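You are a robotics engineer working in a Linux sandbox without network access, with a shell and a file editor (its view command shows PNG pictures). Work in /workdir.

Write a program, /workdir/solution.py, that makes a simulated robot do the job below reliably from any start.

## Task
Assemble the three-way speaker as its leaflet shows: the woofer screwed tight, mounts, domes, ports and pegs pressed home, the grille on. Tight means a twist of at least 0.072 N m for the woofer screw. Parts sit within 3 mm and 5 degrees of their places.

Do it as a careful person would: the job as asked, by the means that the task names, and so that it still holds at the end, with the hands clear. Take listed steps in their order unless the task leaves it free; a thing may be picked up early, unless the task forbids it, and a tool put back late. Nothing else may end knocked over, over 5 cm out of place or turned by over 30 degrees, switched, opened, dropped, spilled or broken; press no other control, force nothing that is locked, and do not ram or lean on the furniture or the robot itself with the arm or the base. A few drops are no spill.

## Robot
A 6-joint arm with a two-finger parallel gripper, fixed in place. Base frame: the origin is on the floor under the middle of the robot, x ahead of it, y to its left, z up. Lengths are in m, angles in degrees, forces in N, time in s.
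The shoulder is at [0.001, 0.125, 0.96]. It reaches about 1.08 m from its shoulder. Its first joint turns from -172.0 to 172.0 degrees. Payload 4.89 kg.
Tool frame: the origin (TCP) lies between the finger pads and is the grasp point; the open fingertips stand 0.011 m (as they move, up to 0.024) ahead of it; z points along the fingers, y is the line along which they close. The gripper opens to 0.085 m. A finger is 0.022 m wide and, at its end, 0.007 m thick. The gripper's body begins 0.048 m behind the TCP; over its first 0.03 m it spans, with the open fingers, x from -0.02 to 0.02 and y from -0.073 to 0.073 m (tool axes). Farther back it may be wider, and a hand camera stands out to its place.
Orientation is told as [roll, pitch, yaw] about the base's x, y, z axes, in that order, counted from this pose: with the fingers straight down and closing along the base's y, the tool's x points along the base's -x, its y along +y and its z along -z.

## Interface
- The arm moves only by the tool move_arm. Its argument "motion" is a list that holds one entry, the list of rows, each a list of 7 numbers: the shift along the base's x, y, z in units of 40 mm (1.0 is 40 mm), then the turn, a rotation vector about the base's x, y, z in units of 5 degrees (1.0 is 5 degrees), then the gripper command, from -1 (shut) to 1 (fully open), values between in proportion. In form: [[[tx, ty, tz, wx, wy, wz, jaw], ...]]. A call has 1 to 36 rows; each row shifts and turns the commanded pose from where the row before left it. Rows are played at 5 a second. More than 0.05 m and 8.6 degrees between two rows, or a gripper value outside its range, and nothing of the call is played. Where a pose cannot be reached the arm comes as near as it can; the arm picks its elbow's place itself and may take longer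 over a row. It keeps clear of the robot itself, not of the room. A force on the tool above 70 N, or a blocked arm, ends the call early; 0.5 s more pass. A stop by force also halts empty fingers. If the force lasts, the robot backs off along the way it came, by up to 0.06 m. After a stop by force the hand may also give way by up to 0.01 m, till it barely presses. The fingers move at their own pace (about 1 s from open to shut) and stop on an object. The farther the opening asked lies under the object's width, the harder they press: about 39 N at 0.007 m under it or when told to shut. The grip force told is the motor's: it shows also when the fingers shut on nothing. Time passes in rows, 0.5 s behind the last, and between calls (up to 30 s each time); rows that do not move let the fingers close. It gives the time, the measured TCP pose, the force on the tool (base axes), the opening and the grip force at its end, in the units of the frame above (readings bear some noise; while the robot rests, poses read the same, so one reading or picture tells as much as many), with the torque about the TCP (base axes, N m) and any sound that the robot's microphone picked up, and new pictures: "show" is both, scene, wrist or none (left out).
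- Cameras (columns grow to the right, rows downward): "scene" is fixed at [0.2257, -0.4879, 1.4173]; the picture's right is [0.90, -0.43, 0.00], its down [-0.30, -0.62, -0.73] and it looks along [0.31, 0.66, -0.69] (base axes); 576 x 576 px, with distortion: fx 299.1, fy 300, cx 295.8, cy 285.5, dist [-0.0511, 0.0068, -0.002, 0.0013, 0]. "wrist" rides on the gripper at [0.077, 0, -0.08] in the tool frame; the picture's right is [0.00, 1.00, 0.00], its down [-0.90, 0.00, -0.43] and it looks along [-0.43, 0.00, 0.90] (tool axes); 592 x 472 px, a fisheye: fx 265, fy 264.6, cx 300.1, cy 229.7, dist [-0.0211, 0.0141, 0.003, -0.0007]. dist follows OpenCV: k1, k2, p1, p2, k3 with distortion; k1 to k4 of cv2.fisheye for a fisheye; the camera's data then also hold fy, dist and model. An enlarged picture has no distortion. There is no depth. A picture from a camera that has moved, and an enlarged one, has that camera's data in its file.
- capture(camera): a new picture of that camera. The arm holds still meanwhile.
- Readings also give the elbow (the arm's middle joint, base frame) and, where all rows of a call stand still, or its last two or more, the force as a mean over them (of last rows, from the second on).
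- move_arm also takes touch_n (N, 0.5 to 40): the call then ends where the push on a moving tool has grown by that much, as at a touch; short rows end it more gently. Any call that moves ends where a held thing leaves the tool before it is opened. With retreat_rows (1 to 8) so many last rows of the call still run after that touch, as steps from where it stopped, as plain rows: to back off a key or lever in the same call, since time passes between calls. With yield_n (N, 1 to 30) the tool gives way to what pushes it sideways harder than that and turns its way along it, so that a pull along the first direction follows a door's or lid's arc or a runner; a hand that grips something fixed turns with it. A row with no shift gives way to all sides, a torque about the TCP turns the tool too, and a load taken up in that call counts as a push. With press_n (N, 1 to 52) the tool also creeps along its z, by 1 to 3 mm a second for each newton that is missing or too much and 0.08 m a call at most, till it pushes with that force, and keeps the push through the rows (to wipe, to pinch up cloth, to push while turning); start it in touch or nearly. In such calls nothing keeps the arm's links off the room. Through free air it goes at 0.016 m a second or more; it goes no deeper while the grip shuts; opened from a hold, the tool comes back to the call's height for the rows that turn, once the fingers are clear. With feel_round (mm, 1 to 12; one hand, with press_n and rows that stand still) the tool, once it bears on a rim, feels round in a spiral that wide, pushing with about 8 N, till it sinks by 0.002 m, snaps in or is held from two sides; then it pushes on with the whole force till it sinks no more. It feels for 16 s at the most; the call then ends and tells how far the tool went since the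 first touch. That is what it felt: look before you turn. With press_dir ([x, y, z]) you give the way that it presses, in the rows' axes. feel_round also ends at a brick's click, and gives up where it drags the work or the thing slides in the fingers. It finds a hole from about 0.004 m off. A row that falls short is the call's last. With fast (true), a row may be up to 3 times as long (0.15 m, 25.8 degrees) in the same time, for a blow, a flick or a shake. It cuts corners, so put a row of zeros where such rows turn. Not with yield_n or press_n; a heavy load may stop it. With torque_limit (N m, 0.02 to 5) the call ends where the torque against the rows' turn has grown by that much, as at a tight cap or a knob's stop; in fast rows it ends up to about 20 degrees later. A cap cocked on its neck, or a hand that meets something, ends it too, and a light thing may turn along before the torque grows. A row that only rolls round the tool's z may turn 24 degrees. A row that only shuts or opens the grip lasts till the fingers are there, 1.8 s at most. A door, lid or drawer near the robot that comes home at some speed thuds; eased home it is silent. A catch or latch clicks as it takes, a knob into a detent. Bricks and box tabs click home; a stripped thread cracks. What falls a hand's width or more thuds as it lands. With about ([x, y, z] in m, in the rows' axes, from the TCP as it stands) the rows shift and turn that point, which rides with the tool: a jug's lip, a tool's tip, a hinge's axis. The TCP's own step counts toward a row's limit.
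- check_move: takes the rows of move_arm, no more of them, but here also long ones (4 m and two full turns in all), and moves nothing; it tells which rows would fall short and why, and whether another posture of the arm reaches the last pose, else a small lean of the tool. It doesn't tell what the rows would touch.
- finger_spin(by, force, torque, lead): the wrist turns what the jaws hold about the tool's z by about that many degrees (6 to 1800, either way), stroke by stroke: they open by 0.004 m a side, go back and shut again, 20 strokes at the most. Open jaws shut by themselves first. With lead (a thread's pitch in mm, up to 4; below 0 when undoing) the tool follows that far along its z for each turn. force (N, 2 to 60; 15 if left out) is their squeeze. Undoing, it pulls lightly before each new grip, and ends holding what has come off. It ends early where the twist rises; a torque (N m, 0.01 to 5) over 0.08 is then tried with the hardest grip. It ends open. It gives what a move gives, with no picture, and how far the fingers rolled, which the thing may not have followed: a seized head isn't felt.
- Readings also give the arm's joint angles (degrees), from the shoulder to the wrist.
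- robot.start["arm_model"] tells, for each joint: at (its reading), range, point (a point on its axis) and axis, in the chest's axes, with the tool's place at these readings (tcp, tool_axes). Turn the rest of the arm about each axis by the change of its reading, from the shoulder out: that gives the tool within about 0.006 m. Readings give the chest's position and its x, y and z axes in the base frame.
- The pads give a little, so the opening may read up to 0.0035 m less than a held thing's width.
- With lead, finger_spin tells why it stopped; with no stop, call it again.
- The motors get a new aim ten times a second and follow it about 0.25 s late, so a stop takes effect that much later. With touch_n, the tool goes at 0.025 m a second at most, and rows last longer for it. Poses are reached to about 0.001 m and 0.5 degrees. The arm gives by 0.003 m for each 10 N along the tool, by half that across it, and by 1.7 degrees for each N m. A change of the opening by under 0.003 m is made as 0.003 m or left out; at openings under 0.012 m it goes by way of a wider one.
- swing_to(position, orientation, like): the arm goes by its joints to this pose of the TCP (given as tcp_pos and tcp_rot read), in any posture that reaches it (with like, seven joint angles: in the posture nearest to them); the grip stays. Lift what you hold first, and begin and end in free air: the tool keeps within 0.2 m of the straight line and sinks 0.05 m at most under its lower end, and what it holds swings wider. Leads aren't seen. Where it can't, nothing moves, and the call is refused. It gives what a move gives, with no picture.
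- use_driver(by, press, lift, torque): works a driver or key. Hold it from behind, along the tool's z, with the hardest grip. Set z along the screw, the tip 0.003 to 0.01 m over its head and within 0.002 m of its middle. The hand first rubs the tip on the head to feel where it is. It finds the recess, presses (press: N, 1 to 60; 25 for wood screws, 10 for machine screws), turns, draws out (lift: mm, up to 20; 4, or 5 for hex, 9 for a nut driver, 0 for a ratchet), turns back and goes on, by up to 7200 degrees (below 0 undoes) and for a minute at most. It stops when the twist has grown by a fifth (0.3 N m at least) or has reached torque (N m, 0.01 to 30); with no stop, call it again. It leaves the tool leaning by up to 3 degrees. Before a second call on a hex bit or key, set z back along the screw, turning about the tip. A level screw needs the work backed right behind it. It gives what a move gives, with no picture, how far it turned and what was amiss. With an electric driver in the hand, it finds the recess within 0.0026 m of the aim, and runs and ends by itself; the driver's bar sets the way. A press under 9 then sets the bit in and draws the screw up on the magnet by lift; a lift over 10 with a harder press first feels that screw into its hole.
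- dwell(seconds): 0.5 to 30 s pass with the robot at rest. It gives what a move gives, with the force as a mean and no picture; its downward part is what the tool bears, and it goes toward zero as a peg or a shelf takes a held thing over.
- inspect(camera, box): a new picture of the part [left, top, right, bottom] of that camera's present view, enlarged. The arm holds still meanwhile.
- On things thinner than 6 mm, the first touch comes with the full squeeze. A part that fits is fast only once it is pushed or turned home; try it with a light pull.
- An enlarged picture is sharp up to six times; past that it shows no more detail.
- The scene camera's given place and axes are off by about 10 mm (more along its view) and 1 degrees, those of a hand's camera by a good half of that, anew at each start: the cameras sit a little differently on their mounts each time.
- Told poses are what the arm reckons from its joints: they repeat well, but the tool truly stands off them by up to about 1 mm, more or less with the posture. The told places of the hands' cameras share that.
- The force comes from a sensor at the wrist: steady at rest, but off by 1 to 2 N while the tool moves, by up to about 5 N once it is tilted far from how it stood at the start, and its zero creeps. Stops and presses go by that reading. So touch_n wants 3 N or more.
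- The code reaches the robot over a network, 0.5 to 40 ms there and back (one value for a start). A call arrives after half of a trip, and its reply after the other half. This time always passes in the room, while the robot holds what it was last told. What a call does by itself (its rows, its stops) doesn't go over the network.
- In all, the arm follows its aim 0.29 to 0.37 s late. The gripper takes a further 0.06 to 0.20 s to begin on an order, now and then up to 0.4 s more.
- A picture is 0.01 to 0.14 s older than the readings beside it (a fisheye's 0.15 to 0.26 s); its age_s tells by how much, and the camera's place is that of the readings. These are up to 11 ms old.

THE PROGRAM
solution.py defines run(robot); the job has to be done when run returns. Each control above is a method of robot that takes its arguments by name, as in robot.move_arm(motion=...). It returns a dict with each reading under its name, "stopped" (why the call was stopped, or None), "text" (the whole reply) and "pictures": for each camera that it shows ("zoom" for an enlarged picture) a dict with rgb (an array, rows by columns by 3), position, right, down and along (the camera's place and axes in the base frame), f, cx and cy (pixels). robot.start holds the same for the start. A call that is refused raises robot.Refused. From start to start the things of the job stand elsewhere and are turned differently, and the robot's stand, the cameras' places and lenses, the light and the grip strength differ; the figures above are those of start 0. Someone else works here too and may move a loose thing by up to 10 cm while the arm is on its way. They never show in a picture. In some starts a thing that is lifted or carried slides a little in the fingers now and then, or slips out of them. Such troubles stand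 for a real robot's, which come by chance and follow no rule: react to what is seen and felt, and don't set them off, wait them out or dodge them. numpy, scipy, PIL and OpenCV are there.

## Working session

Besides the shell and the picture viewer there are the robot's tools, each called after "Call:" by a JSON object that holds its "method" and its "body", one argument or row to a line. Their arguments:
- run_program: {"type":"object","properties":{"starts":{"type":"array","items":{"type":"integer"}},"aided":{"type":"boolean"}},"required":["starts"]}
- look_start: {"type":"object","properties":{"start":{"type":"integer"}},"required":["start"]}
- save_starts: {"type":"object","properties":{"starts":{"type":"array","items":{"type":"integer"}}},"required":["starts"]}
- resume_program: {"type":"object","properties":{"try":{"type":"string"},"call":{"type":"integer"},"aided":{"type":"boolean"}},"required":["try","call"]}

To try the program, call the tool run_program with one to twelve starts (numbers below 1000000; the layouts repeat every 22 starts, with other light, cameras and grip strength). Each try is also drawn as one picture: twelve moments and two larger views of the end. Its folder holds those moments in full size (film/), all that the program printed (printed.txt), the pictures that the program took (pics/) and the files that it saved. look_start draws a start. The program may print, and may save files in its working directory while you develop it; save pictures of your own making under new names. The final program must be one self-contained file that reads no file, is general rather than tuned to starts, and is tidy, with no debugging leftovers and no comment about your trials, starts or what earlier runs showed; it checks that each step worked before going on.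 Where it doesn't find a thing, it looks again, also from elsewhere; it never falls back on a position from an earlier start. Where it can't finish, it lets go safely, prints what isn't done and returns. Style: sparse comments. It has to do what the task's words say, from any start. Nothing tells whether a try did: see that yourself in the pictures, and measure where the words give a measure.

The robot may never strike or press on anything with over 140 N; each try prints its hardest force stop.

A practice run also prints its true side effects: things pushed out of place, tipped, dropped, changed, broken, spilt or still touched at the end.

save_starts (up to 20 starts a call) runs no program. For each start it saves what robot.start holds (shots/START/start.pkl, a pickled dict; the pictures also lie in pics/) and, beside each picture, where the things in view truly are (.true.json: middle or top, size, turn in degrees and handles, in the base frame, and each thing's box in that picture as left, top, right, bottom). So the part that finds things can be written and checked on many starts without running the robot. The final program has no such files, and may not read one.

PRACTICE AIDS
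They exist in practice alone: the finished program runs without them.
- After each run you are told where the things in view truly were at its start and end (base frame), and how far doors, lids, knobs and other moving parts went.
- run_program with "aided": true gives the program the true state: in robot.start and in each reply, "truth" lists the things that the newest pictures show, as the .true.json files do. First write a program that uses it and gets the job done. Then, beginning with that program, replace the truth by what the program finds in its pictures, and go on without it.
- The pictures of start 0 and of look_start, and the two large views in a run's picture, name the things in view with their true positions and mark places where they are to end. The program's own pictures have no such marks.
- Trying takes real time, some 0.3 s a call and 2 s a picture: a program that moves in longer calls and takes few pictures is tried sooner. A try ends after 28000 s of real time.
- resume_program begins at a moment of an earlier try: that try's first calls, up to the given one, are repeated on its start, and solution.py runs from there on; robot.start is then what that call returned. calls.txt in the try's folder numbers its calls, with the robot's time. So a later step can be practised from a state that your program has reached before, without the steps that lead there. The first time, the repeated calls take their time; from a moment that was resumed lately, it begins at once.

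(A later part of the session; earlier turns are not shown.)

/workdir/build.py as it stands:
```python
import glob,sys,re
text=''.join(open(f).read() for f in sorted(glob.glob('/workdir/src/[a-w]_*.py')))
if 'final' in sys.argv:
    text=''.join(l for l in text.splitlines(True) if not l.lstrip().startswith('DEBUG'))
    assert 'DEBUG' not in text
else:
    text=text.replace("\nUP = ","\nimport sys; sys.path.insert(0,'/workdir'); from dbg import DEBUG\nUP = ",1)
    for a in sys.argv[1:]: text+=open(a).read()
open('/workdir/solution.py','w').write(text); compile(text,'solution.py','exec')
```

```bash
cd /workdir && cat dbg.py && cat drop.py && cat resume.py
```

```text
import pickle,time,math
import numpy as np, cv2
np.set_printoptions(precision=2,suppress=True,linewidth=200)
class Debug:
    "Development log; the build leaves every line that calls it out of the final program."
    def __init__(s): s.g=None; s.job=None; s.n=0; s.t0=time.time(); s.log=None; s.calls=0; s.quiet=True; s.pics=[]; s.later=0
    def __call__(s,*a):
        if s.quiet: return
        t=s.job.arm.reply['time'] if s.job else 0
        s.log.write(f'{t:6.1f} {time.time()-s.t0:5.0f} '+' '.join(f'{x:.4g}' if isinstance(x,float) else str(x) for x in a)+'\n'); s.log.flush()
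    def detail(s,*a): s('   cand',*[(np.round(x*1000) if isinstance(x,np.ndarray) else float(x) if not isinstance(x,str) else x) for x in a])
    def begin(s,job):
        s.job=job; s.quiet=False; s.log=open('log.txt','w'); s.g=job.survey.__globals__
        if 'arm_model' in job.arm.robot.start: pickle.dump(job.arm.robot.start,open('start.pkl','wb'))
    def later_look(s,job,thing):
        if thing.kind.name=='peg': s('peg after snap'); job.sight(thing)
    def keep(s,picture,arm): pass
    def move(s,arm,chain,guards):
        if s.quiet: return
        r=arm.reply
        with open('moves.pkl','ab') as f: pickle.dump(dict(t=r['time'],chain=chain,T=arm.T,stop=r['stopped'],guards=guards,F=r['ft_force'],M=r['moment'],q=r['joint angles'],w=r['grip_width']),f)
        if r['stopped'] or r.get('heard') or any('reach' in k for k in r): s('   move',guards,'|',(r['stopped'] or '').split(';')[0].replace('the force on the tool changed by as much as was asked','touch'),'|',r.get('heard') or '',*[k for k in r if 'reach' in k],'F',r['ft_force'],'err',(arm.T-chain[-1])[:3,3]*1000)
    def fit(s,what,thing,T,q,views,*more,shape=None):
        if s.quiet: return
        g=s.g; s.n+=1; sh=shape or thing.kind.shape
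        s(f'   #{s.n}',what,thing.kind.name,'q',round(float(q),2),'d',(g['apply'](T,sh.middle)-thing.centre)*1000,'rot',np.degrees(g['rotvec_of'](T[:3,:3]@thing.T[:3,:3].T)),*more)
        ims=[]
        for v in views:
            im=v.rgb[...,::-1].copy(); im[v.clear==0]//=2
            P,_=sh.outline(g['apply'](g['inverse'](T),v.eye))
            for u in v.project(g['apply'](T,P)): cv2.circle(im,(int(u[0]*8),int(u[1]*8)),8,(255,0,255),-1,cv2.LINE_AA,3)
            ims.append(cv2.resize(im,None,fx=592/im.shape[0],fy=592/im.shape[0]))
        im=np.hstack(ims); cv2.putText(im,f'{s.n} {what} {thing.kind.name} {q:.2f}',(4,22),0,.7,(0,0,255),2); cv2.imwrite(f'f{s.n:03d}.jpg',im)
        pickle.dump(dict(what=what,kind=thing.kind.name,T0=thing.T,T=T,q=q,tool=s.job.arm.T,width=s.job.arm.width,lens=(views[0].lens.tint,views[0].lens.correction,views[0].lens.gain),
            things=[(t.kind.name,t.T,t.seat is not None) for t in s.job.bench.things if t is not thing],
            views=[(cv2.imencode('.png',v.rgb)[1],v.told,v.focal,v.centre,v.fisheye,np.packbits(v.clear)) for v in views]),open(f'f{s.n:03d}.pkl','wb')) if what!='register' or q<.7 else None
    def plan(s,plan):
        g=s.g; (grasp,c,start),total,end=plan; lean=lambda T:round(math.degrees(g['angle_between']((T@grasp.G)[:3,2],-g['UP'])))
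        R=grasp.G[:3,:3]; spot=R.T@(np.array([0,0,0.])-grasp.G[:3,3])
        return f"cost {c:.2f}/{total:.2f} grasp {grasp.cost:.2f} w {grasp.width*1000:.0f}/{grasp.opening*1000:.0f} lean {lean(start)}>{lean(end)} r {np.hypot(start[0,3]-.06,start[1,3]):.2f}>{np.hypot(end[0,3]-.06,end[1,3]):.2f} z {end[2,3]*1000:.1f}"
    def checkpoint(s,job,steps):
        b=job.bench
        pickle.dump(dict(things=[(t.kind.name,t.T,t.seat) for t in b.things],frame=b.frame,depth=b.depth,top=b.top,bits=np.packbits(b.filled),shape=b.filled.shape,
            lens=(job.arm.lens.tint,job.arm.lens.correction,job.arm.lens.gain),mount=job.arm.lens.mount,biases=job.arm.biases,opening=job.arm.opening,left=len(steps)+s.later,time=job.arm.reply['time']),open(f'state{len(steps)+s.later:02d}.pkl','wb'))
        import resource; s('checkpoint',len(steps)+s.later,'cpu',round(time.process_time()),'MB',resource.getrusage(0).ru_maxrss//1024)
DEBUG=Debug()
"drop.py RUN NN STEPS f1,f2,...: resume with the held thing let go at these shares of successive carries"
import sys,subprocess
run,nn,part,fr=sys.argv[1:5]
subprocess.run(['python3','resume.py',run,nn,part])
open('solution.py','a').write(f'''

_todo=[{fr}]
def _travel(self,B,opening=None):
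    arm=self.arm
    if self.held and _todo and gap(arm.T,B)[0]>0.08 and norm(level(B[:3,3]-self.bench.cabinet.centre))<0.17:
        upright = self.G[2, :3] if self.held.kind.shape.symmetry else None
        path=self.planner.route(arm.T,B,round(arm.width,3),*self.cargo(),upright); f=_todo.pop(0)
        k=int(round(f*(len(path)-1)))
        chain=np.array([arm.aim,*path[:k+2]]); turns=rotvec_of(chain[1:,:3,:3]@np.swapaxes(chain[:-1,:3,:3],1,2))
        jaws=np.full(len(turns),-1.0); jaws[max(k-1,0):]=2*(self.grasp.width+0.012)/MAX_OPENING-1
        rows=np.column_stack([np.diff(chain[:,:3,3],axis=0)/0.04,turns/(5*DEGREE),jaws])
        for i in range(0,len(rows),36): arm.read(arm.robot.move_arm(motion=[rows[i:i+36].round(5).tolist()]))
        DEBUG("DROPPED",self.held.kind.name,f,k,len(path),arm.T[:3,3],apply(inverse(self.bench.cabinet.T),arm.T[:3,3]),arm.reply.get("heard"))
        arm.aim=arm.T; arm.move([arm.aim]*2); arm.move([arm.aim])
        raise Trouble("the held thing left the tool (rehearsal)")
    _old(self,B,opening)
_old,Job.travel=Job.travel,_travel
''')
"resume.py RUN NN [steps to do]: builds solution.py so that it goes on from that checkpoint; prints the call number."
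import sys,pickle,os,subprocess,re
run,nn=sys.argv[1],int(sys.argv[2]); todo=sys.argv[3] if len(sys.argv)>3 else ':'
exp='/workdir/'+sys.argv[4] if len(sys.argv)>4 else '/none'
d=f'/workdir/runs/{run}'; S=run.split('start')[1]
st=f'{d}/start.pkl' if os.path.exists(f'{d}/start.pkl') else f'/workdir/shots/{S}/start.pkl'
state=pickle.load(open(f'{d}/state{nn:02d}.pkl','rb'))
open('/tmp/shim.py','w').write(f'''

def run(robot):
    import pickle,os
    class Proxy:
        start=pickle.load(open({st!r},'rb'))
        def __getattr__(s,k): return getattr(robot,k)
    job=Job(Proxy()); steps=job.steps(); arm=job.arm
    s=pickle.load(open('{d}/state{nn:02d}.pkl','rb'))
    arm.lens.tint,arm.lens.correction,arm.lens.gain=s['lens']; arm.biases=s['biases']; arm.lens.mount=s.get('mount',CAMERA_MOUNT); arm.opening=s['opening']
    arm.read(robot.dwell(seconds=0.5)); arm.aim=arm.T
    kinds={{k.name:k for k in [CABINET,*BLOCKS,*PARTS]}}
    b=object.__new__(Bench); b.things=[]
    for name,T,seat in s['things']:
        if seat is not None: seat=min((x[3] for x in steps if x[2].name==name),key=lambda x:norm(x-seat))
        b.things.append(Thing(kinds[name],T,seat))
    b.cabinet=b.things[0]; b.base=arm.kinematics.base; b.top=s['top']; b.frame=s['frame']; b.depth=s['depth']; b.refuted=[]
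    
    b.filled=np.unpackbits(s['bits'])[:np.prod(s['shape'])].reshape(s['shape']).astype(bool); b.measure_clutter()
    job.bench=b; job.planner=Planner(arm.kinematics,b)
    DEBUG.begin(job)
    if os.path.exists({exp!r}): exec(open({exp!r}).read(),dict(globals(),job=job,arm=arm,bench=b,robot=robot)); return
    job.work(steps[-s['left']:], slice(*[int(x) if x else None for x in {todo!r}.split(':')]))
''')
subprocess.run(['python3','build.py','/tmp/shim.py'])
t=open('solution.py').read()
t=t.replace("def work(self, steps):","def work(self, steps, part=slice(None)):\n        later=steps[part.stop:] if part.stop else []; steps=steps[part]; DEBUG.later=len(later)")
open('solution.py','w').write(t)
print([l.strip() for l in open(f'{d}/calls.txt') if re.match(r'\d+ [\d.]+ s',l) and abs(float(l.split()[1])-state['time'])<0.11], state['time'])
```

Call:
{"method": "run_program", "body": {
  "starts": [100,101,102,103,104,105]
}}

```text
start 100: the program ran to its end; ended at 1198 s after 615 calls; force stops 0; side effects: none; picture: runs/041_start100/film.png
truly, at the start (base frame, m): three-way cabinet middle [0.696, 0.428, 0.758], turned 56.0 degrees; square woofer middle [0.92, 0.297, 0.753], turned -128.0 degrees; slatted grille middle [0.543, 0.674, 0.725], turned -47.0 degrees; woofer screw middle [0.552, 0.229, 0.723], turned -41.0 degrees; midrange mount middle [0.451, 0.335, 0.74], turned 141.0 degrees; dome midrange middle [0.76, 0.25, 0.739], turned -2.0 degrees; tweeter mount middle [0.513, 0.285, 0.735], turned 78.0 degrees; dome tweeter middle [0.833, 0.067, 0.734], turned 117.0 degrees; bass port middle [0.733, 0.158, 0.736], turned 127.0 degrees; bass port middle [0.69, 0.025, 0.736], turned -92.0 degrees; grille peg middle [0.226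, 0.506, 0.727], turned 100.0 degrees; grille peg middle [0.441, 0.516, 0.727], turned -141.0 degrees; grille peg middle [0.527, 0.738, 0.737], turned -9.0 degrees; grille peg middle [0.355, 0.369, 0.727], turned -128.0 degrees; screw block middle [0.718, 0.096, 0.73], turned -45.0 degrees
truly, at the end (base frame, m): three-way cabinet middle [0.696, 0.428, 0.758], turned 56.0 degrees; square woofer middle [0.662, 0.376, 0.785], turned -124.0 degrees; slatted grille middle [0.696, 0.428, 0.831], turned -124.0 degrees; midrange mount middle [0.709, 0.448, 0.782], turned 31.0 degrees; dome midrange middle [0.709, 0.448, 0.795], turned 10.0 degrees; tweeter mount middle [0.751, 0.511, 0.787], turned 89.0 degrees; dome tweeter middle [0.751, 0.511, 0.8], turned 144.0 degrees; bass port middle [0.775, 0.458, 0.778], turned 162.0 degrees; bass port middle [0.693, 0.512, 0.778], turned -121.0 degrees; grille peg middle [0.572, 0.36, 0.812], turned 131.0 degrees; grille peg middle [0.821, 0.497, 0.812], turned 177.0 degrees; grille peg middle [0.711, 0.57, 0.811], turned 162.0 degrees; leaflet middle [0.893, 0.611, 0.853], turned -45.0 degrees
truly, parts that move: way bar (green end pushed in: it drives in; red: o slides from -5 (shut) to 5 (open) mm: 5 at the start, 5 to 5 on the way, 5 at the end
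The speaker is assembled.

start 101: the program ran to its end; ended at 1601 s after 888 calls; force stops 0; side effects: none; picture: runs/041_start101/film.png
truly, at the start (base frame, m): three-way cabinet middle [0.672, 0.389, 0.758], turned -45.0 degrees; square woofer middle [0.915, 0.255, 0.753], turned 6.0 degrees; slatted grille middle [0.454, 0.671, 0.725], turned -53.0 degrees; woofer screw middle [0.514, 0.228, 0.723], turned -158.0 degrees; midrange mount middle [0.459, 0.34, 0.74], turned 164.0 degrees; dome midrange middle [0.832, 0.183, 0.739], turned 44.0 degrees; tweeter mount middle [0.728, 0.513, 0.735], turned 135.0 degrees; dome tweeter middle [0.63, 0.101, 0.734], turned -32.0 degrees; bass port middle [0.566, 0.277, 0.736], turned -69.0 degrees; bass port middle [0.664, 0.051, 0.736], turned -129.0 degrees; grille peg middle [0.309, 0.656, 0.727], turned -169.0 degrees; grille peg middle [0.541, 0.662, 0.736], turned -109.0 degrees; grille peg middle [0.584, 0.589, 0.736], turned -50.0 degrees; grille peg middle [0.513, 0.6, 0.736], turned -119.0 degrees; screw block middle [0.718, 0.095, 0.73], turned -45.0 degrees; peg block middle [0.354, 0.467, 0.73], turned -45.0 degrees
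truly, at the end (base frame, m): three-way cabinet middle [0.669, 0.387, 0.758], turned -45.0 degrees; square woofer middle [0.625, 0.431, 0.785], turned 44.0 degrees; slatted grille middle [0.454, 0.671, 0.725], turned -53.0 degrees; woofer screw middle [0.625, 0.379, 0.794], turned -113.0 degrees; woofer screw middle [0.573, 0.431, 0.794], turned -176.0 degrees; woofer screw middle [0.625, 0.483, 0.794], turned 76.0 degrees; woofer screw middle [0.678, 0.431, 0.794], turned -45.0 degrees; midrange mount middle [0.686, 0.37, 0.782], turned 149.0 degrees; dome midrange middle [0.686, 0.37, 0.795], turned 53.0 degrees; tweeter mount middle [0.74, 0.316, 0.787], turned 118.0 degrees; dome tweeter middle [0.74, 0.316, 0.8], turned -16.0 degrees; bass port middle [0.752, 0.374, 0.778], turned -158.0 degrees; bass port middle [0.682, 0.305, 0.778], turned -151.0 degrees; grille peg middle [0.805, 0.345, 0.812], turned -60.0 degrees; grille peg middle [0.534, 0.43, 0.812], turned 97.0 degrees; grille peg middle [0.584, 0.589, 0.736], turned -52.0 degrees
truly, parts that move: way bar (green end pushed in: it drives in; red: o slides from -5 (shut) to 5 (open) mm: 5 at the start, 5 to 5 on the way, 5 at the end; electric cross screwdriver shaft turns from 0 (shut) to 360 (open) degrees: 0 at the start, 0 to 0 on the way, 0 at the end
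the screw does not lie still; trying again
the screw does not lie still; trying again
stopped in row 5: the held thing left the tool; trying again
stopped in row 4: the held thing left the tool; trying again
the peg is not where it was; trying again
the peg is not where it was; trying again
the peg is not where it was; trying again
the peg is not where it was; trying again
the peg is not where it was; trying again
the peg is not where it was; trying again
no loose peg was found; trying again
no loose peg was found
Not done: peg 4 home, grille home

start 102: the program ran to its end; ended at 1333 s after 718 calls; force stops 0; side effects: none; picture: runs/041_start102/film.png
truly, at the start (base frame, m): three-way cabinet middle [0.742, 0.318, 0.758], turned -45.0 degrees; square woofer middle [0.991, 0.256, 0.753], turned 123.0 degrees; slatted grille middle [0.504, 0.542, 0.725], turned -50.0 degrees; woofer screw middle [0.503, 0.226, 0.723], turned 154.0 degrees; midrange mount middle [0.589, 0.268, 0.74], turned -8.0 degrees; dome midrange middle [0.899, -0.082, 0.739], turned -50.0 degrees; tweeter mount middle [0.799, 0.095, 0.735], turned 37.0 degrees; dome tweeter middle [0.771, -0.037, 0.734], turned -134.0 degrees; bass port middle [0.895, 0.128, 0.736], turned -53.0 degrees; bass port middle [0.64, 0.152, 0.736], turned 5.0 degrees; grille peg middle [0.384, 0.307, 0.727], turned 178.0 degrees; grille peg middle [0.519, 0.38, 0.727], turned -165.0 degrees; grille peg middle [0.374, 0.337, 0.727], turned -133.0 degrees; grille peg middle [0.606, 0.396, 0.727], turned 119.0 degrees; screw block middle [0.788, 0.025, 0.73], turned -45.0 degrees
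truly, at the end (base frame, m): three-way cabinet middle [0.743, 0.32, 0.758], turned -45.0 degrees; square woofer middle [0.699, 0.364, 0.785], turned 135.0 degrees; slatted grille middle [0.743, 0.32, 0.831], turned -44.0 degrees; midrange mount middle [0.76, 0.304, 0.782], turned -23.0 degrees; dome midrange middle [0.76, 0.304, 0.795], turned -20.0 degrees; tweeter mount middle [0.814, 0.25, 0.787], turned 53.0 degrees; dome tweeter middle [0.814, 0.25, 0.8], turned -119.0 degrees; bass port middle [0.757, 0.238, 0.778], turned -168.0 degrees; bass port middle [0.826, 0.308, 0.778], turned 135.0 degrees; grille peg middle [0.879, 0.279, 0.812], turned -180.0 degrees; grille peg middle [0.607, 0.362, 0.812], turned -134.0 degrees; grille peg middle [0.787, 0.185, 0.812], turned 105.0 degrees; leaflet middle [0.845, 0.544, 0.853], turned -51.0 degrees; screw block middle [0.788, 0.025, 0.73], turned -45.0 degrees
truly, parts that move: way bar (green end pushed in: it drives in; red: o slides from -5 (shut) to 5 (open) mm: 5 at the start, 5 to 5 on the way, 5 at the end; electric cross screwdriver shaft turns from 0 (shut) to 360 (open) degrees: 0 at the start, 0 to 0 on the way, 0 at the end
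the screw is not tight; trying again
the peg is not where it was; trying again
The speaker is assembled.

start 103: the program ran to its end; ended at 1146 s after 600 calls; force stops 0; side effects: none; picture: runs/041_start103/film.png
truly, at the start (base frame, m): three-way cabinet middle [0.672, 0.389, 0.758], turned -45.0 degrees; square woofer middle [0.915, 0.314, 0.753], turned 67.0 degrees; slatted grille middle [0.46, 0.661, 0.725], turned -35.0 degrees; midrange mount middle [0.386, 0.383, 0.74], turned -10.0 degrees; dome midrange middle [0.623, 0.239, 0.739], turned 23.0 degrees; tweeter mount middle [0.514, 0.313, 0.735], turned 15.0 degrees; dome tweeter middle [0.885, 0.033, 0.734], turned -116.0 degrees; bass port middle [0.737, 0.175, 0.736], turned 138.0 degrees; bass port middle [0.845, 0.132, 0.736], turned -12.0 degrees; grille peg middle [0.518, 0.738, 0.73], turned 55.0 degrees; grille peg middle [0.472, 0.62, 0.727], turned 56.0 degrees; grille peg middle [0.258, 0.616, 0.727], turned -125.0 degrees; grille peg middle [0.539, 0.542, 0.737], turned 111.0 degrees; peg block middle [0.323, 0.529, 0.73], turned -68.0 degrees
truly, at the end (base frame, m): three-way cabinet middle [0.671, 0.388, 0.758], turned -45.0 degrees; square woofer middle [0.627, 0.432, 0.785], turned 46.0 degrees; slatted grille middle [0.46, 0.661, 0.725], turned -35.0 degrees; midrange mount middle [0.688, 0.371, 0.782], turned -40.0 degrees; dome midrange middle [0.623, 0.239, 0.739], turned 23.0 degrees; tweeter mount middle [0.74, 0.316, 0.806], turned -37.0 degrees; dome tweeter middle [0.885, 0.033, 0.734], turned -116.0 degrees; bass port middle [0.737, 0.175, 0.736], turned 138.0 degrees; bass port middle [0.845, 0.132, 0.736], turned -12.0 degrees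; grille peg middle [0.518, 0.738, 0.73], turned 55.0 degrees; grille peg middle [0.472, 0.62, 0.727], turned 56.0 degrees; grille peg middle [0.258, 0.616, 0.727], turned -125.0 degrees; grille peg middle [0.539, 0.542, 0.737], turned 111.0 degrees; electric cross screwdriver middle [0.989, 0.179, 0.879], turned 45.0 degrees; way bar (green end pushed in: it drives in; red: o middle [0.993, 0.176, 0.828], slid to 0.005 (shut -0.005, open 0.005); cross screwdriver middle [1.047, 0.239, 0.821], turned 45.0 degrees
truly, parts that move: way bar (green end pushed in: it drives in; red: o slides from -5 (shut) to 5 (open) mm: 5 at the start, 5 to 5 on the way, 5 at the end; electric cross screwdriver shaft turns from 0 (shut) to 360 (open) degrees: 0 at the start, 0 to 0 on the way, 0 at the end
the woofer was not gripped; trying again
the woofer is not where it was; trying again
the screw slid in the fingers; trying again
stopped in row 10: the held thing left the tool; trying again
the tweeter mount is not where it was; trying again
the tweeter mount is not where it was; trying again
the tweeter mount is not where it was; trying again
no loose tweeter mount was found; trying again
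the tweeter mount is not where it was; trying again
the tweeter mount is not where it was; trying again
the tweeter mount is not where it was; trying again
the tweeter mount is not where it was
Not done: tweeter mount home, midrange dome home, tweeter dome home, port 1 home, port 2 home, peg 1 home, peg 2 home, peg 3 home, peg 4 home, grille home

start 104: the program ran to its end; ended at 1444 s after 733 calls; force stops 0; side effects: none; picture: runs/041_start104/film.png
truly, at the start (base frame, m): three-way cabinet middle [0.495, -0.566, 0.758], turned -135.0 degrees; square woofer middle [0.411, -0.795, 0.753], turned 27.0 degrees; slatted grille middle [0.804, -0.41, 0.725], turned -158.0 degrees; woofer screw middle [0.336, -0.857, 0.723], turned -66.0 degrees; midrange mount middle [0.647, -0.613, 0.74], turned -106.0 degrees; dome midrange middle [0.285, -0.744, 0.739], turned 6.0 degrees; tweeter mount middle [0.438, -0.389, 0.735], turned -33.0 degrees; dome tweeter middle [0.061, -0.698, 0.734], turned 117.0 degrees; bass port middle [0.305, -0.487, 0.736], turned 71.0 degrees; bass port middle [0.387, -0.506, 0.736], turned -126.0 degrees; grille peg middle [0.732, -0.496, 0.736], turned 14.0 degrees; grille peg middle [0.736, -0.4, 0.736], turned -163.0 degrees; grille peg middle [0.836, -0.364, 0.727], turned 105.0 degrees; grille peg middle [0.467, -0.28, 0.727], turned -17.0 degrees; electric cross screwdriver middle [0.155, -0.754, 0.879], turned -50.0 degrees; way bar (green end pushed in: it drives in; red: o middle [0.151, -0.757, 0.828], slid to 0.005 (shut -0.005, open 0.005)
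truly, at the end (base frame, m): three-way cabinet middle [0.493, -0.564, 0.758], turned -135.0 degrees; square woofer middle [0.537, -0.521, 0.785], turned 45.0 degrees; slatted grille middle [0.493, -0.565, 0.831], turned -135.0 degrees; midrange mount middle [0.476, -0.581, 0.782], turned -90.0 degrees; dome midrange middle [0.476, -0.581, 0.795], turned 21.0 degrees; tweeter mount middle [0.421, -0.634, 0.787], turned -49.0 degrees; dome tweeter middle [0.421, -0.634, 0.8], turned 145.0 degrees; bass port middle [0.479, -0.647, 0.778], turned 47.0 degrees; bass port middle [0.41, -0.577, 0.778], turned 45.0 degrees; grille peg middle [0.629, -0.523, 0.812], turned -146.0 degrees; grille peg middle [0.357, -0.606, 0.812], turned -155.0 degrees; grille peg middle [0.536, -0.429, 0.812], turned -175.0 degrees; leaflet middle [0.631, -0.849, 0.853], turned -135.0 degrees; electric cross screwdriver middle [0.155, -0.754, 0.879], turned -50.0 degrees; screw block middle [0.202, -0.612, 0.73], turned -135.0 degrees; cross screwdriver middle [0.209, -0.817, 0.821], turned -50.0 degrees
truly, parts that move: way bar (green end pushed in: it drives in; red: o slides from -5 (shut) to 5 (open) mm: 5 at the start, 5 to 5 on the way, 5 at the end
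stopped in row 4: the held thing left the tool; trying again
stopped in row 3: the held thing left the tool; trying again
the screw is not where it was; trying again
the screw is not tight; trying again
stopped in row 11: the held thing left the tool; trying again
the peg could not be taken where it was; trying again
The speaker is assembled.

start 105: the program ran to its end; ended at 1335 s after 652 calls; force stops 0; side effects: none; picture: runs/041_start105/film.png
truly, at the start (base frame, m): three-way cabinet middle [0.766, 0.325, 0.758], turned 135.0 degrees; square woofer middle [0.985, 0.237, 0.753], turned -54.0 degrees; slatted grille middle [0.528, 0.599, 0.725], turned -34.0 degrees; midrange mount middle [0.516, 0.286, 0.74], turned 73.0 degrees; dome midrange middle [0.953, 0.113, 0.739], turned -135.0 degrees; tweeter mount middle [0.608, 0.258, 0.735], turned 134.0 degrees; dome tweeter middle [0.749, -0.013, 0.734], turned -41.0 degrees; bass port middle [0.665, 0.099, 0.736], turned -49.0 degrees; bass port middle [0.922, -0.071, 0.736], turned -96.0 degrees; grille peg middle [0.543, 0.626, 0.737], turned -65.0 degrees; grille peg middle [0.524, 0.182, 0.727], turned 145.0 degrees; grille peg middle [0.701, 0.569, 0.727], turned -19.0 degrees; grille peg middle [0.348, 0.54, 0.727], turned 27.0 degrees; peg block middle [0.424, 0.396, 0.73], turned -45.0 degrees; black terminal nut middle [0.276, 0.672, 0.73], turned -45.0 degrees
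truly, at the end (base frame, m): three-way cabinet middle [0.765, 0.325, 0.758], turned 134.0 degrees; square woofer middle [0.808, 0.281, 0.785], turned -45.0 degrees; slatted grille middle [0.765, 0.326, 0.831], turned -46.0 degrees; midrange mount middle [0.749, 0.343, 0.782], turned 58.0 degrees; dome midrange middle [0.749, 0.343, 0.795], turned -120.0 degrees; tweeter mount middle [0.695, 0.397, 0.787], turned 147.0 degrees; dome tweeter middle [0.695, 0.397, 0.8], turned -12.0 degrees; bass port middle [0.683, 0.34, 0.778], turned -104.0 degrees; bass port middle [0.753, 0.408, 0.778], turned -148.0 degrees; grille peg middle [0.63, 0.37, 0.812], turned -75.0 degrees; grille peg middle [0.806, 0.189, 0.812], turned 120.0 degrees; grille peg middle [0.725, 0.462, 0.812], turned 45.0 degrees; grille peg middle [0.901, 0.281, 0.812], turned -97.0 degrees; leaflet middle [0.935, 0.556, 0.853], turned -44.0 degrees; electric cross screwdriver middle [1.018, 0.01, 0.879], turned 44.0 degrees; screw block middle [0.788, 0.025, 0.73], turned -45.0 degrees
the screw does not lie still; trying again
The speaker is assembled.
```

View /workdir/runs/041_start101/film.png

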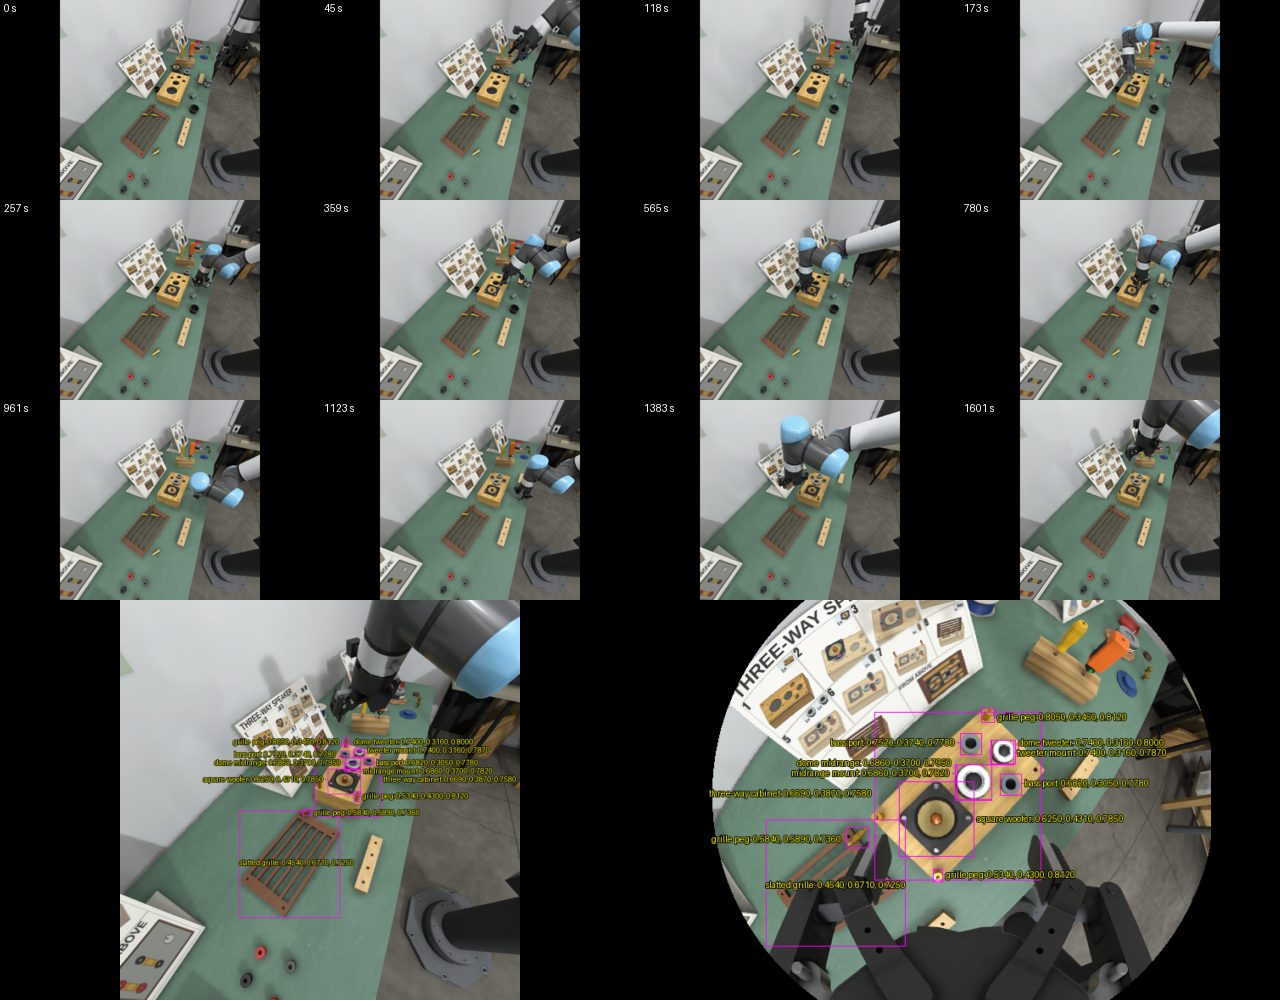

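View /workdir/runs/041_start103/film.png

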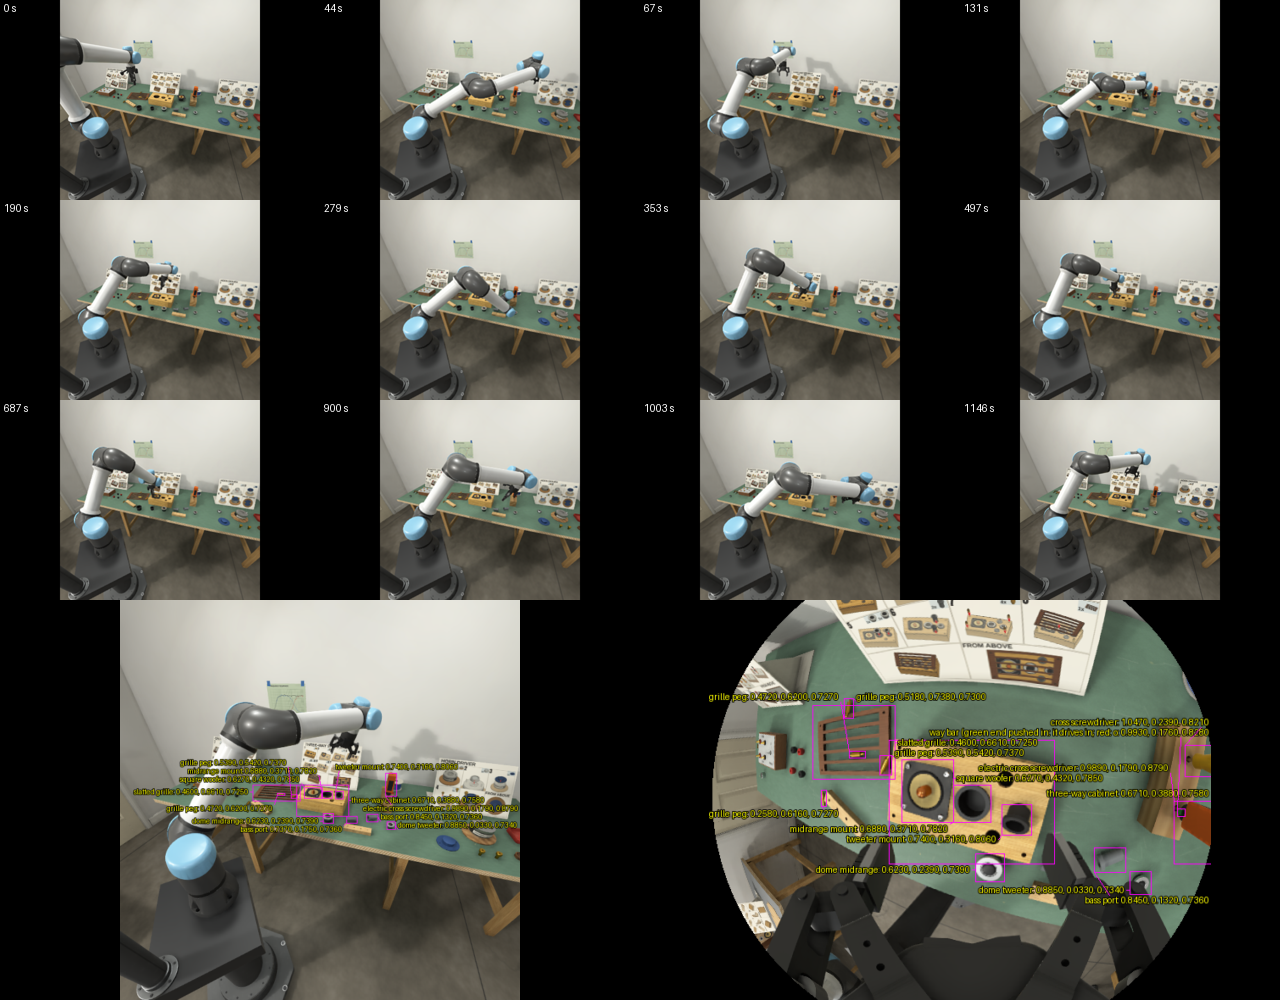

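```bash
cd /workdir && ls runs/041_start101 runs/041_start101/film && ls runs/041_start101/pics | wc -l && ls runs/041_start101/pics | tail -5; head -5 runs/041_start101/calls.txt | cut -c1-250; cat mont.py
```

```text
runs/041_start101:
calls.txt
film
film.png
pics
printed.txt
solution.py

runs/041_start101/film:
00_0s.png
01_45s.png
02_118s.png
03_173s.png
04_257s.png
05_359s.png
06_565s.png
07_780s.png
08_961s.png
09_1123s.png
10_1383s.png
11_1601s.png
622
943_wrist.png
945_zoom.json
945_zoom.png
946_wrist.json
946_wrist.png
1 0.1 s capture
2 6.2 s move_arm
3 6.2 s capture
4 13.8 s inspect
5 13.9 s inspect
import sys,cv2,numpy as np
# usage: mont.py out cols size files...
out,cols,size=sys.argv[1],int(sys.argv[2]),int(sys.argv[3])
ims=[]
for f in sys.argv[4:]:
    im=cv2.imread(f)
    if im is None: continue
    s=size/max(im.shape[:2]); im=cv2.resize(im,None,fx=s,fy=s,interpolation=cv2.INTER_AREA if s<1 else cv2.INTER_CUBIC)
    cv2.putText(im,f.split('/')[-1][:-4],(4,14),0,0.45,(255,0,255),1)
    ims.append(im)
H=max(i.shape[0] for i in ims);W=max(i.shape[1] for i in ims)
ims=[cv2.copyMakeBorder(i,0,H-i.shape[0],0,W-i.shape[1],0) for i in ims]
while len(ims)%cols: ims.append(np.zeros_like(ims[0]))
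cv2.imwrite(out,np.vstack([np.hstack(ims[i:i+cols]) for i in range(0,len(ims),cols)]))
```

```bash
cd /workdir && ls runs/041_start101/pics/*.png | tail -90 | xargs -n1 basename | tr '\n' ' '; python3 mont.py v/m.jpg 8 200 $(ls runs/041_start101/pics/*zoom.png | tail -48)
```

```text
807_wrist.png 809_zoom.png 810_wrist.png 812_zoom.png 813_wrist.png 815_zoom.png 816_wrist.png 818_zoom.png 819_wrist.png 821_zoom.png 822_wrist.png 824_zoom.png 825_wrist.png 827_zoom.png 828_wrist.png 830_zoom.png 831_wrist.png 833_zoom.png 834_wrist.png 836_zoom.png 837_wrist.png 839_zoom.png 840_wrist.png 843_zoom.png 844_wrist.png 846_zoom.png 847_wrist.png 850_zoom.png 853_zoom.png 854_wrist.png 856_zoom.png 857_wrist.png 859_zoom.png 860_wrist.png 862_zoom.png 863_wrist.png 865_zoom.png 866_wrist.png 868_zoom.png 869_wrist.png 871_zoom.png 872_wrist.png 874_zoom.png 875_wrist.png 877_zoom.png 878_wrist.png 880_zoom.png 881_wrist.png 883_zoom.png 884_wrist.png 886_zoom.png 887_wrist.png 889_zoom.png 890_wrist.png 892_zoom.png 893_wrist.png 895_zoom.png 896_wrist.png 898_zoom.png 899_wrist.png 901_zoom.png 902_wrist.png 905_zoom.png 906_wrist.png 908_zoom.png 909_wrist.png 911_zoom.png 912_wrist.png 914_zoom.png 915_wrist.png 917_zoom.png 918_wrist.png 920_zoom.png 921_wrist.png 923_zoom.png 924_wrist.png 926_zoom.png 927_wrist.png 929_zoom.png 930_wrist.png 933_zoom.png 934_wrist.png 936_zoom.png 937_wrist.png 939_zoom.png 940_wrist.png 942_zoom.png 943_wrist.png 945_zoom.png 946_wrist.png 
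```

View /workdir/v/m.jpg

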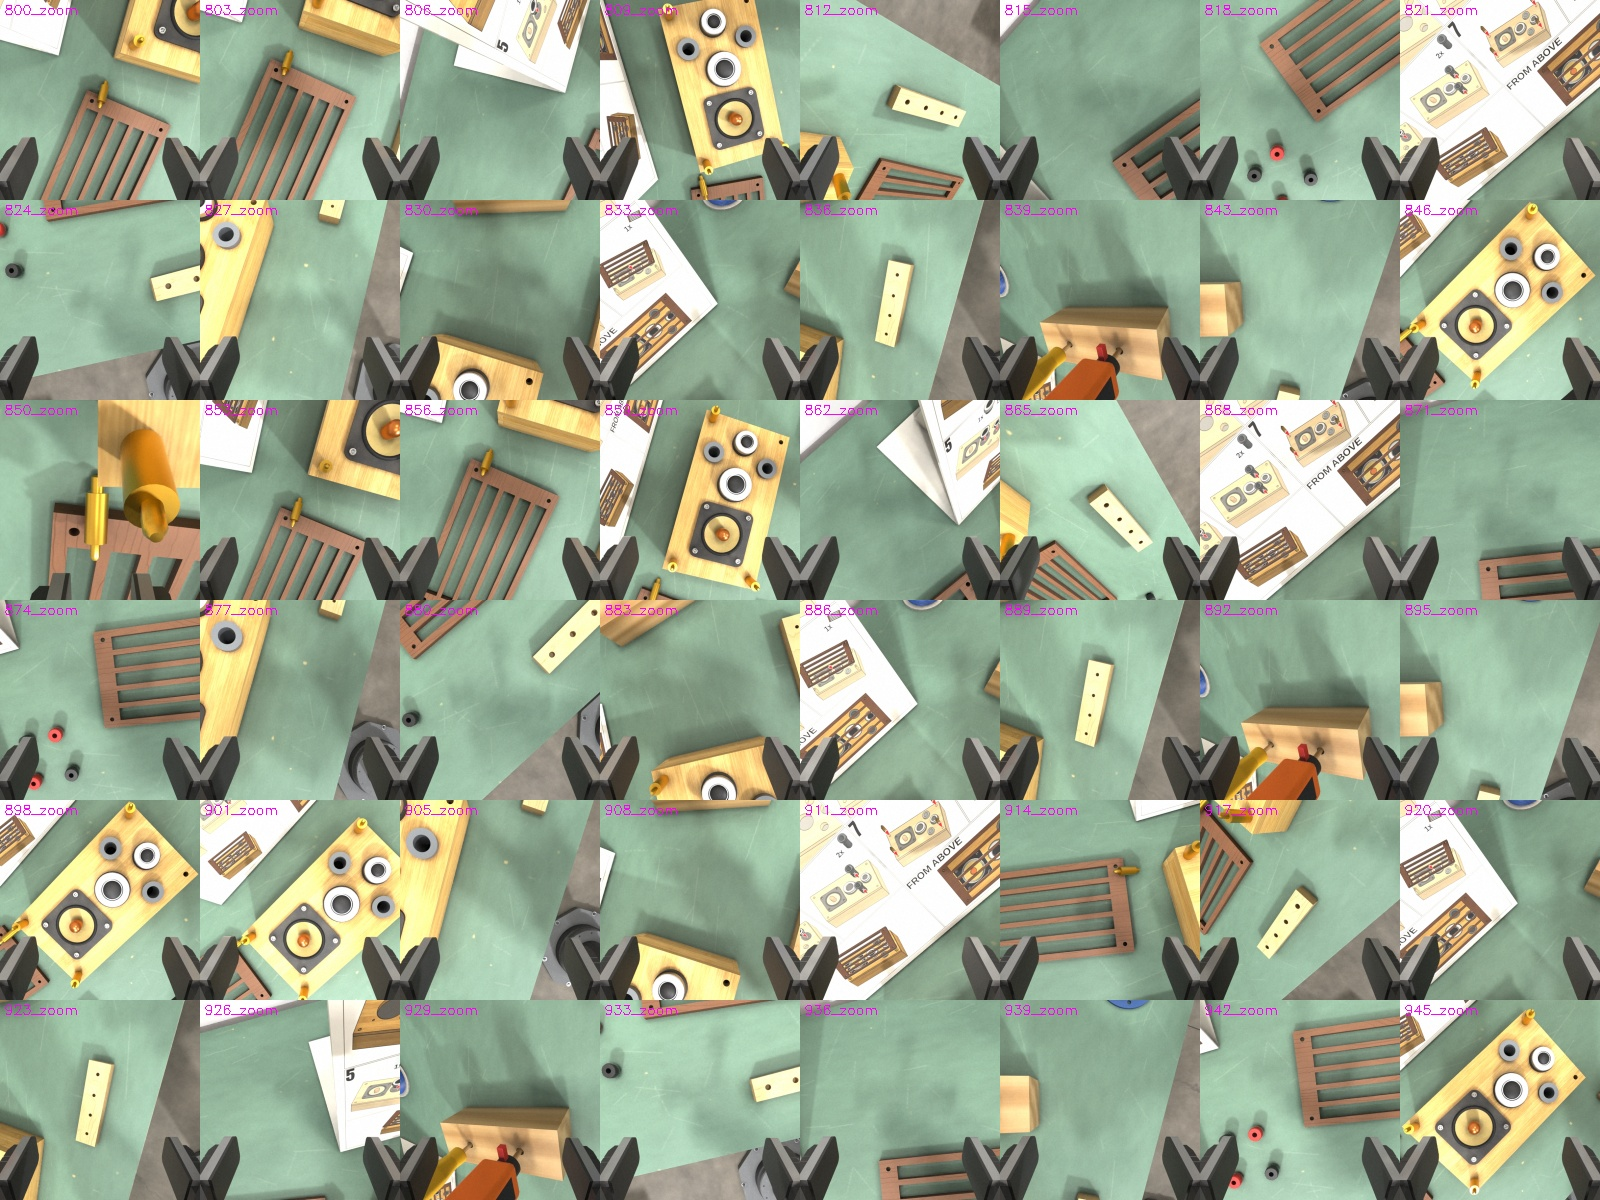

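```bash
cd /workdir && python3 mont.py v/m.jpg 6 266 $(ls runs/041_start101/pics/*zoom.png | tail -72 | head -24)
```

```text
(no output)
```

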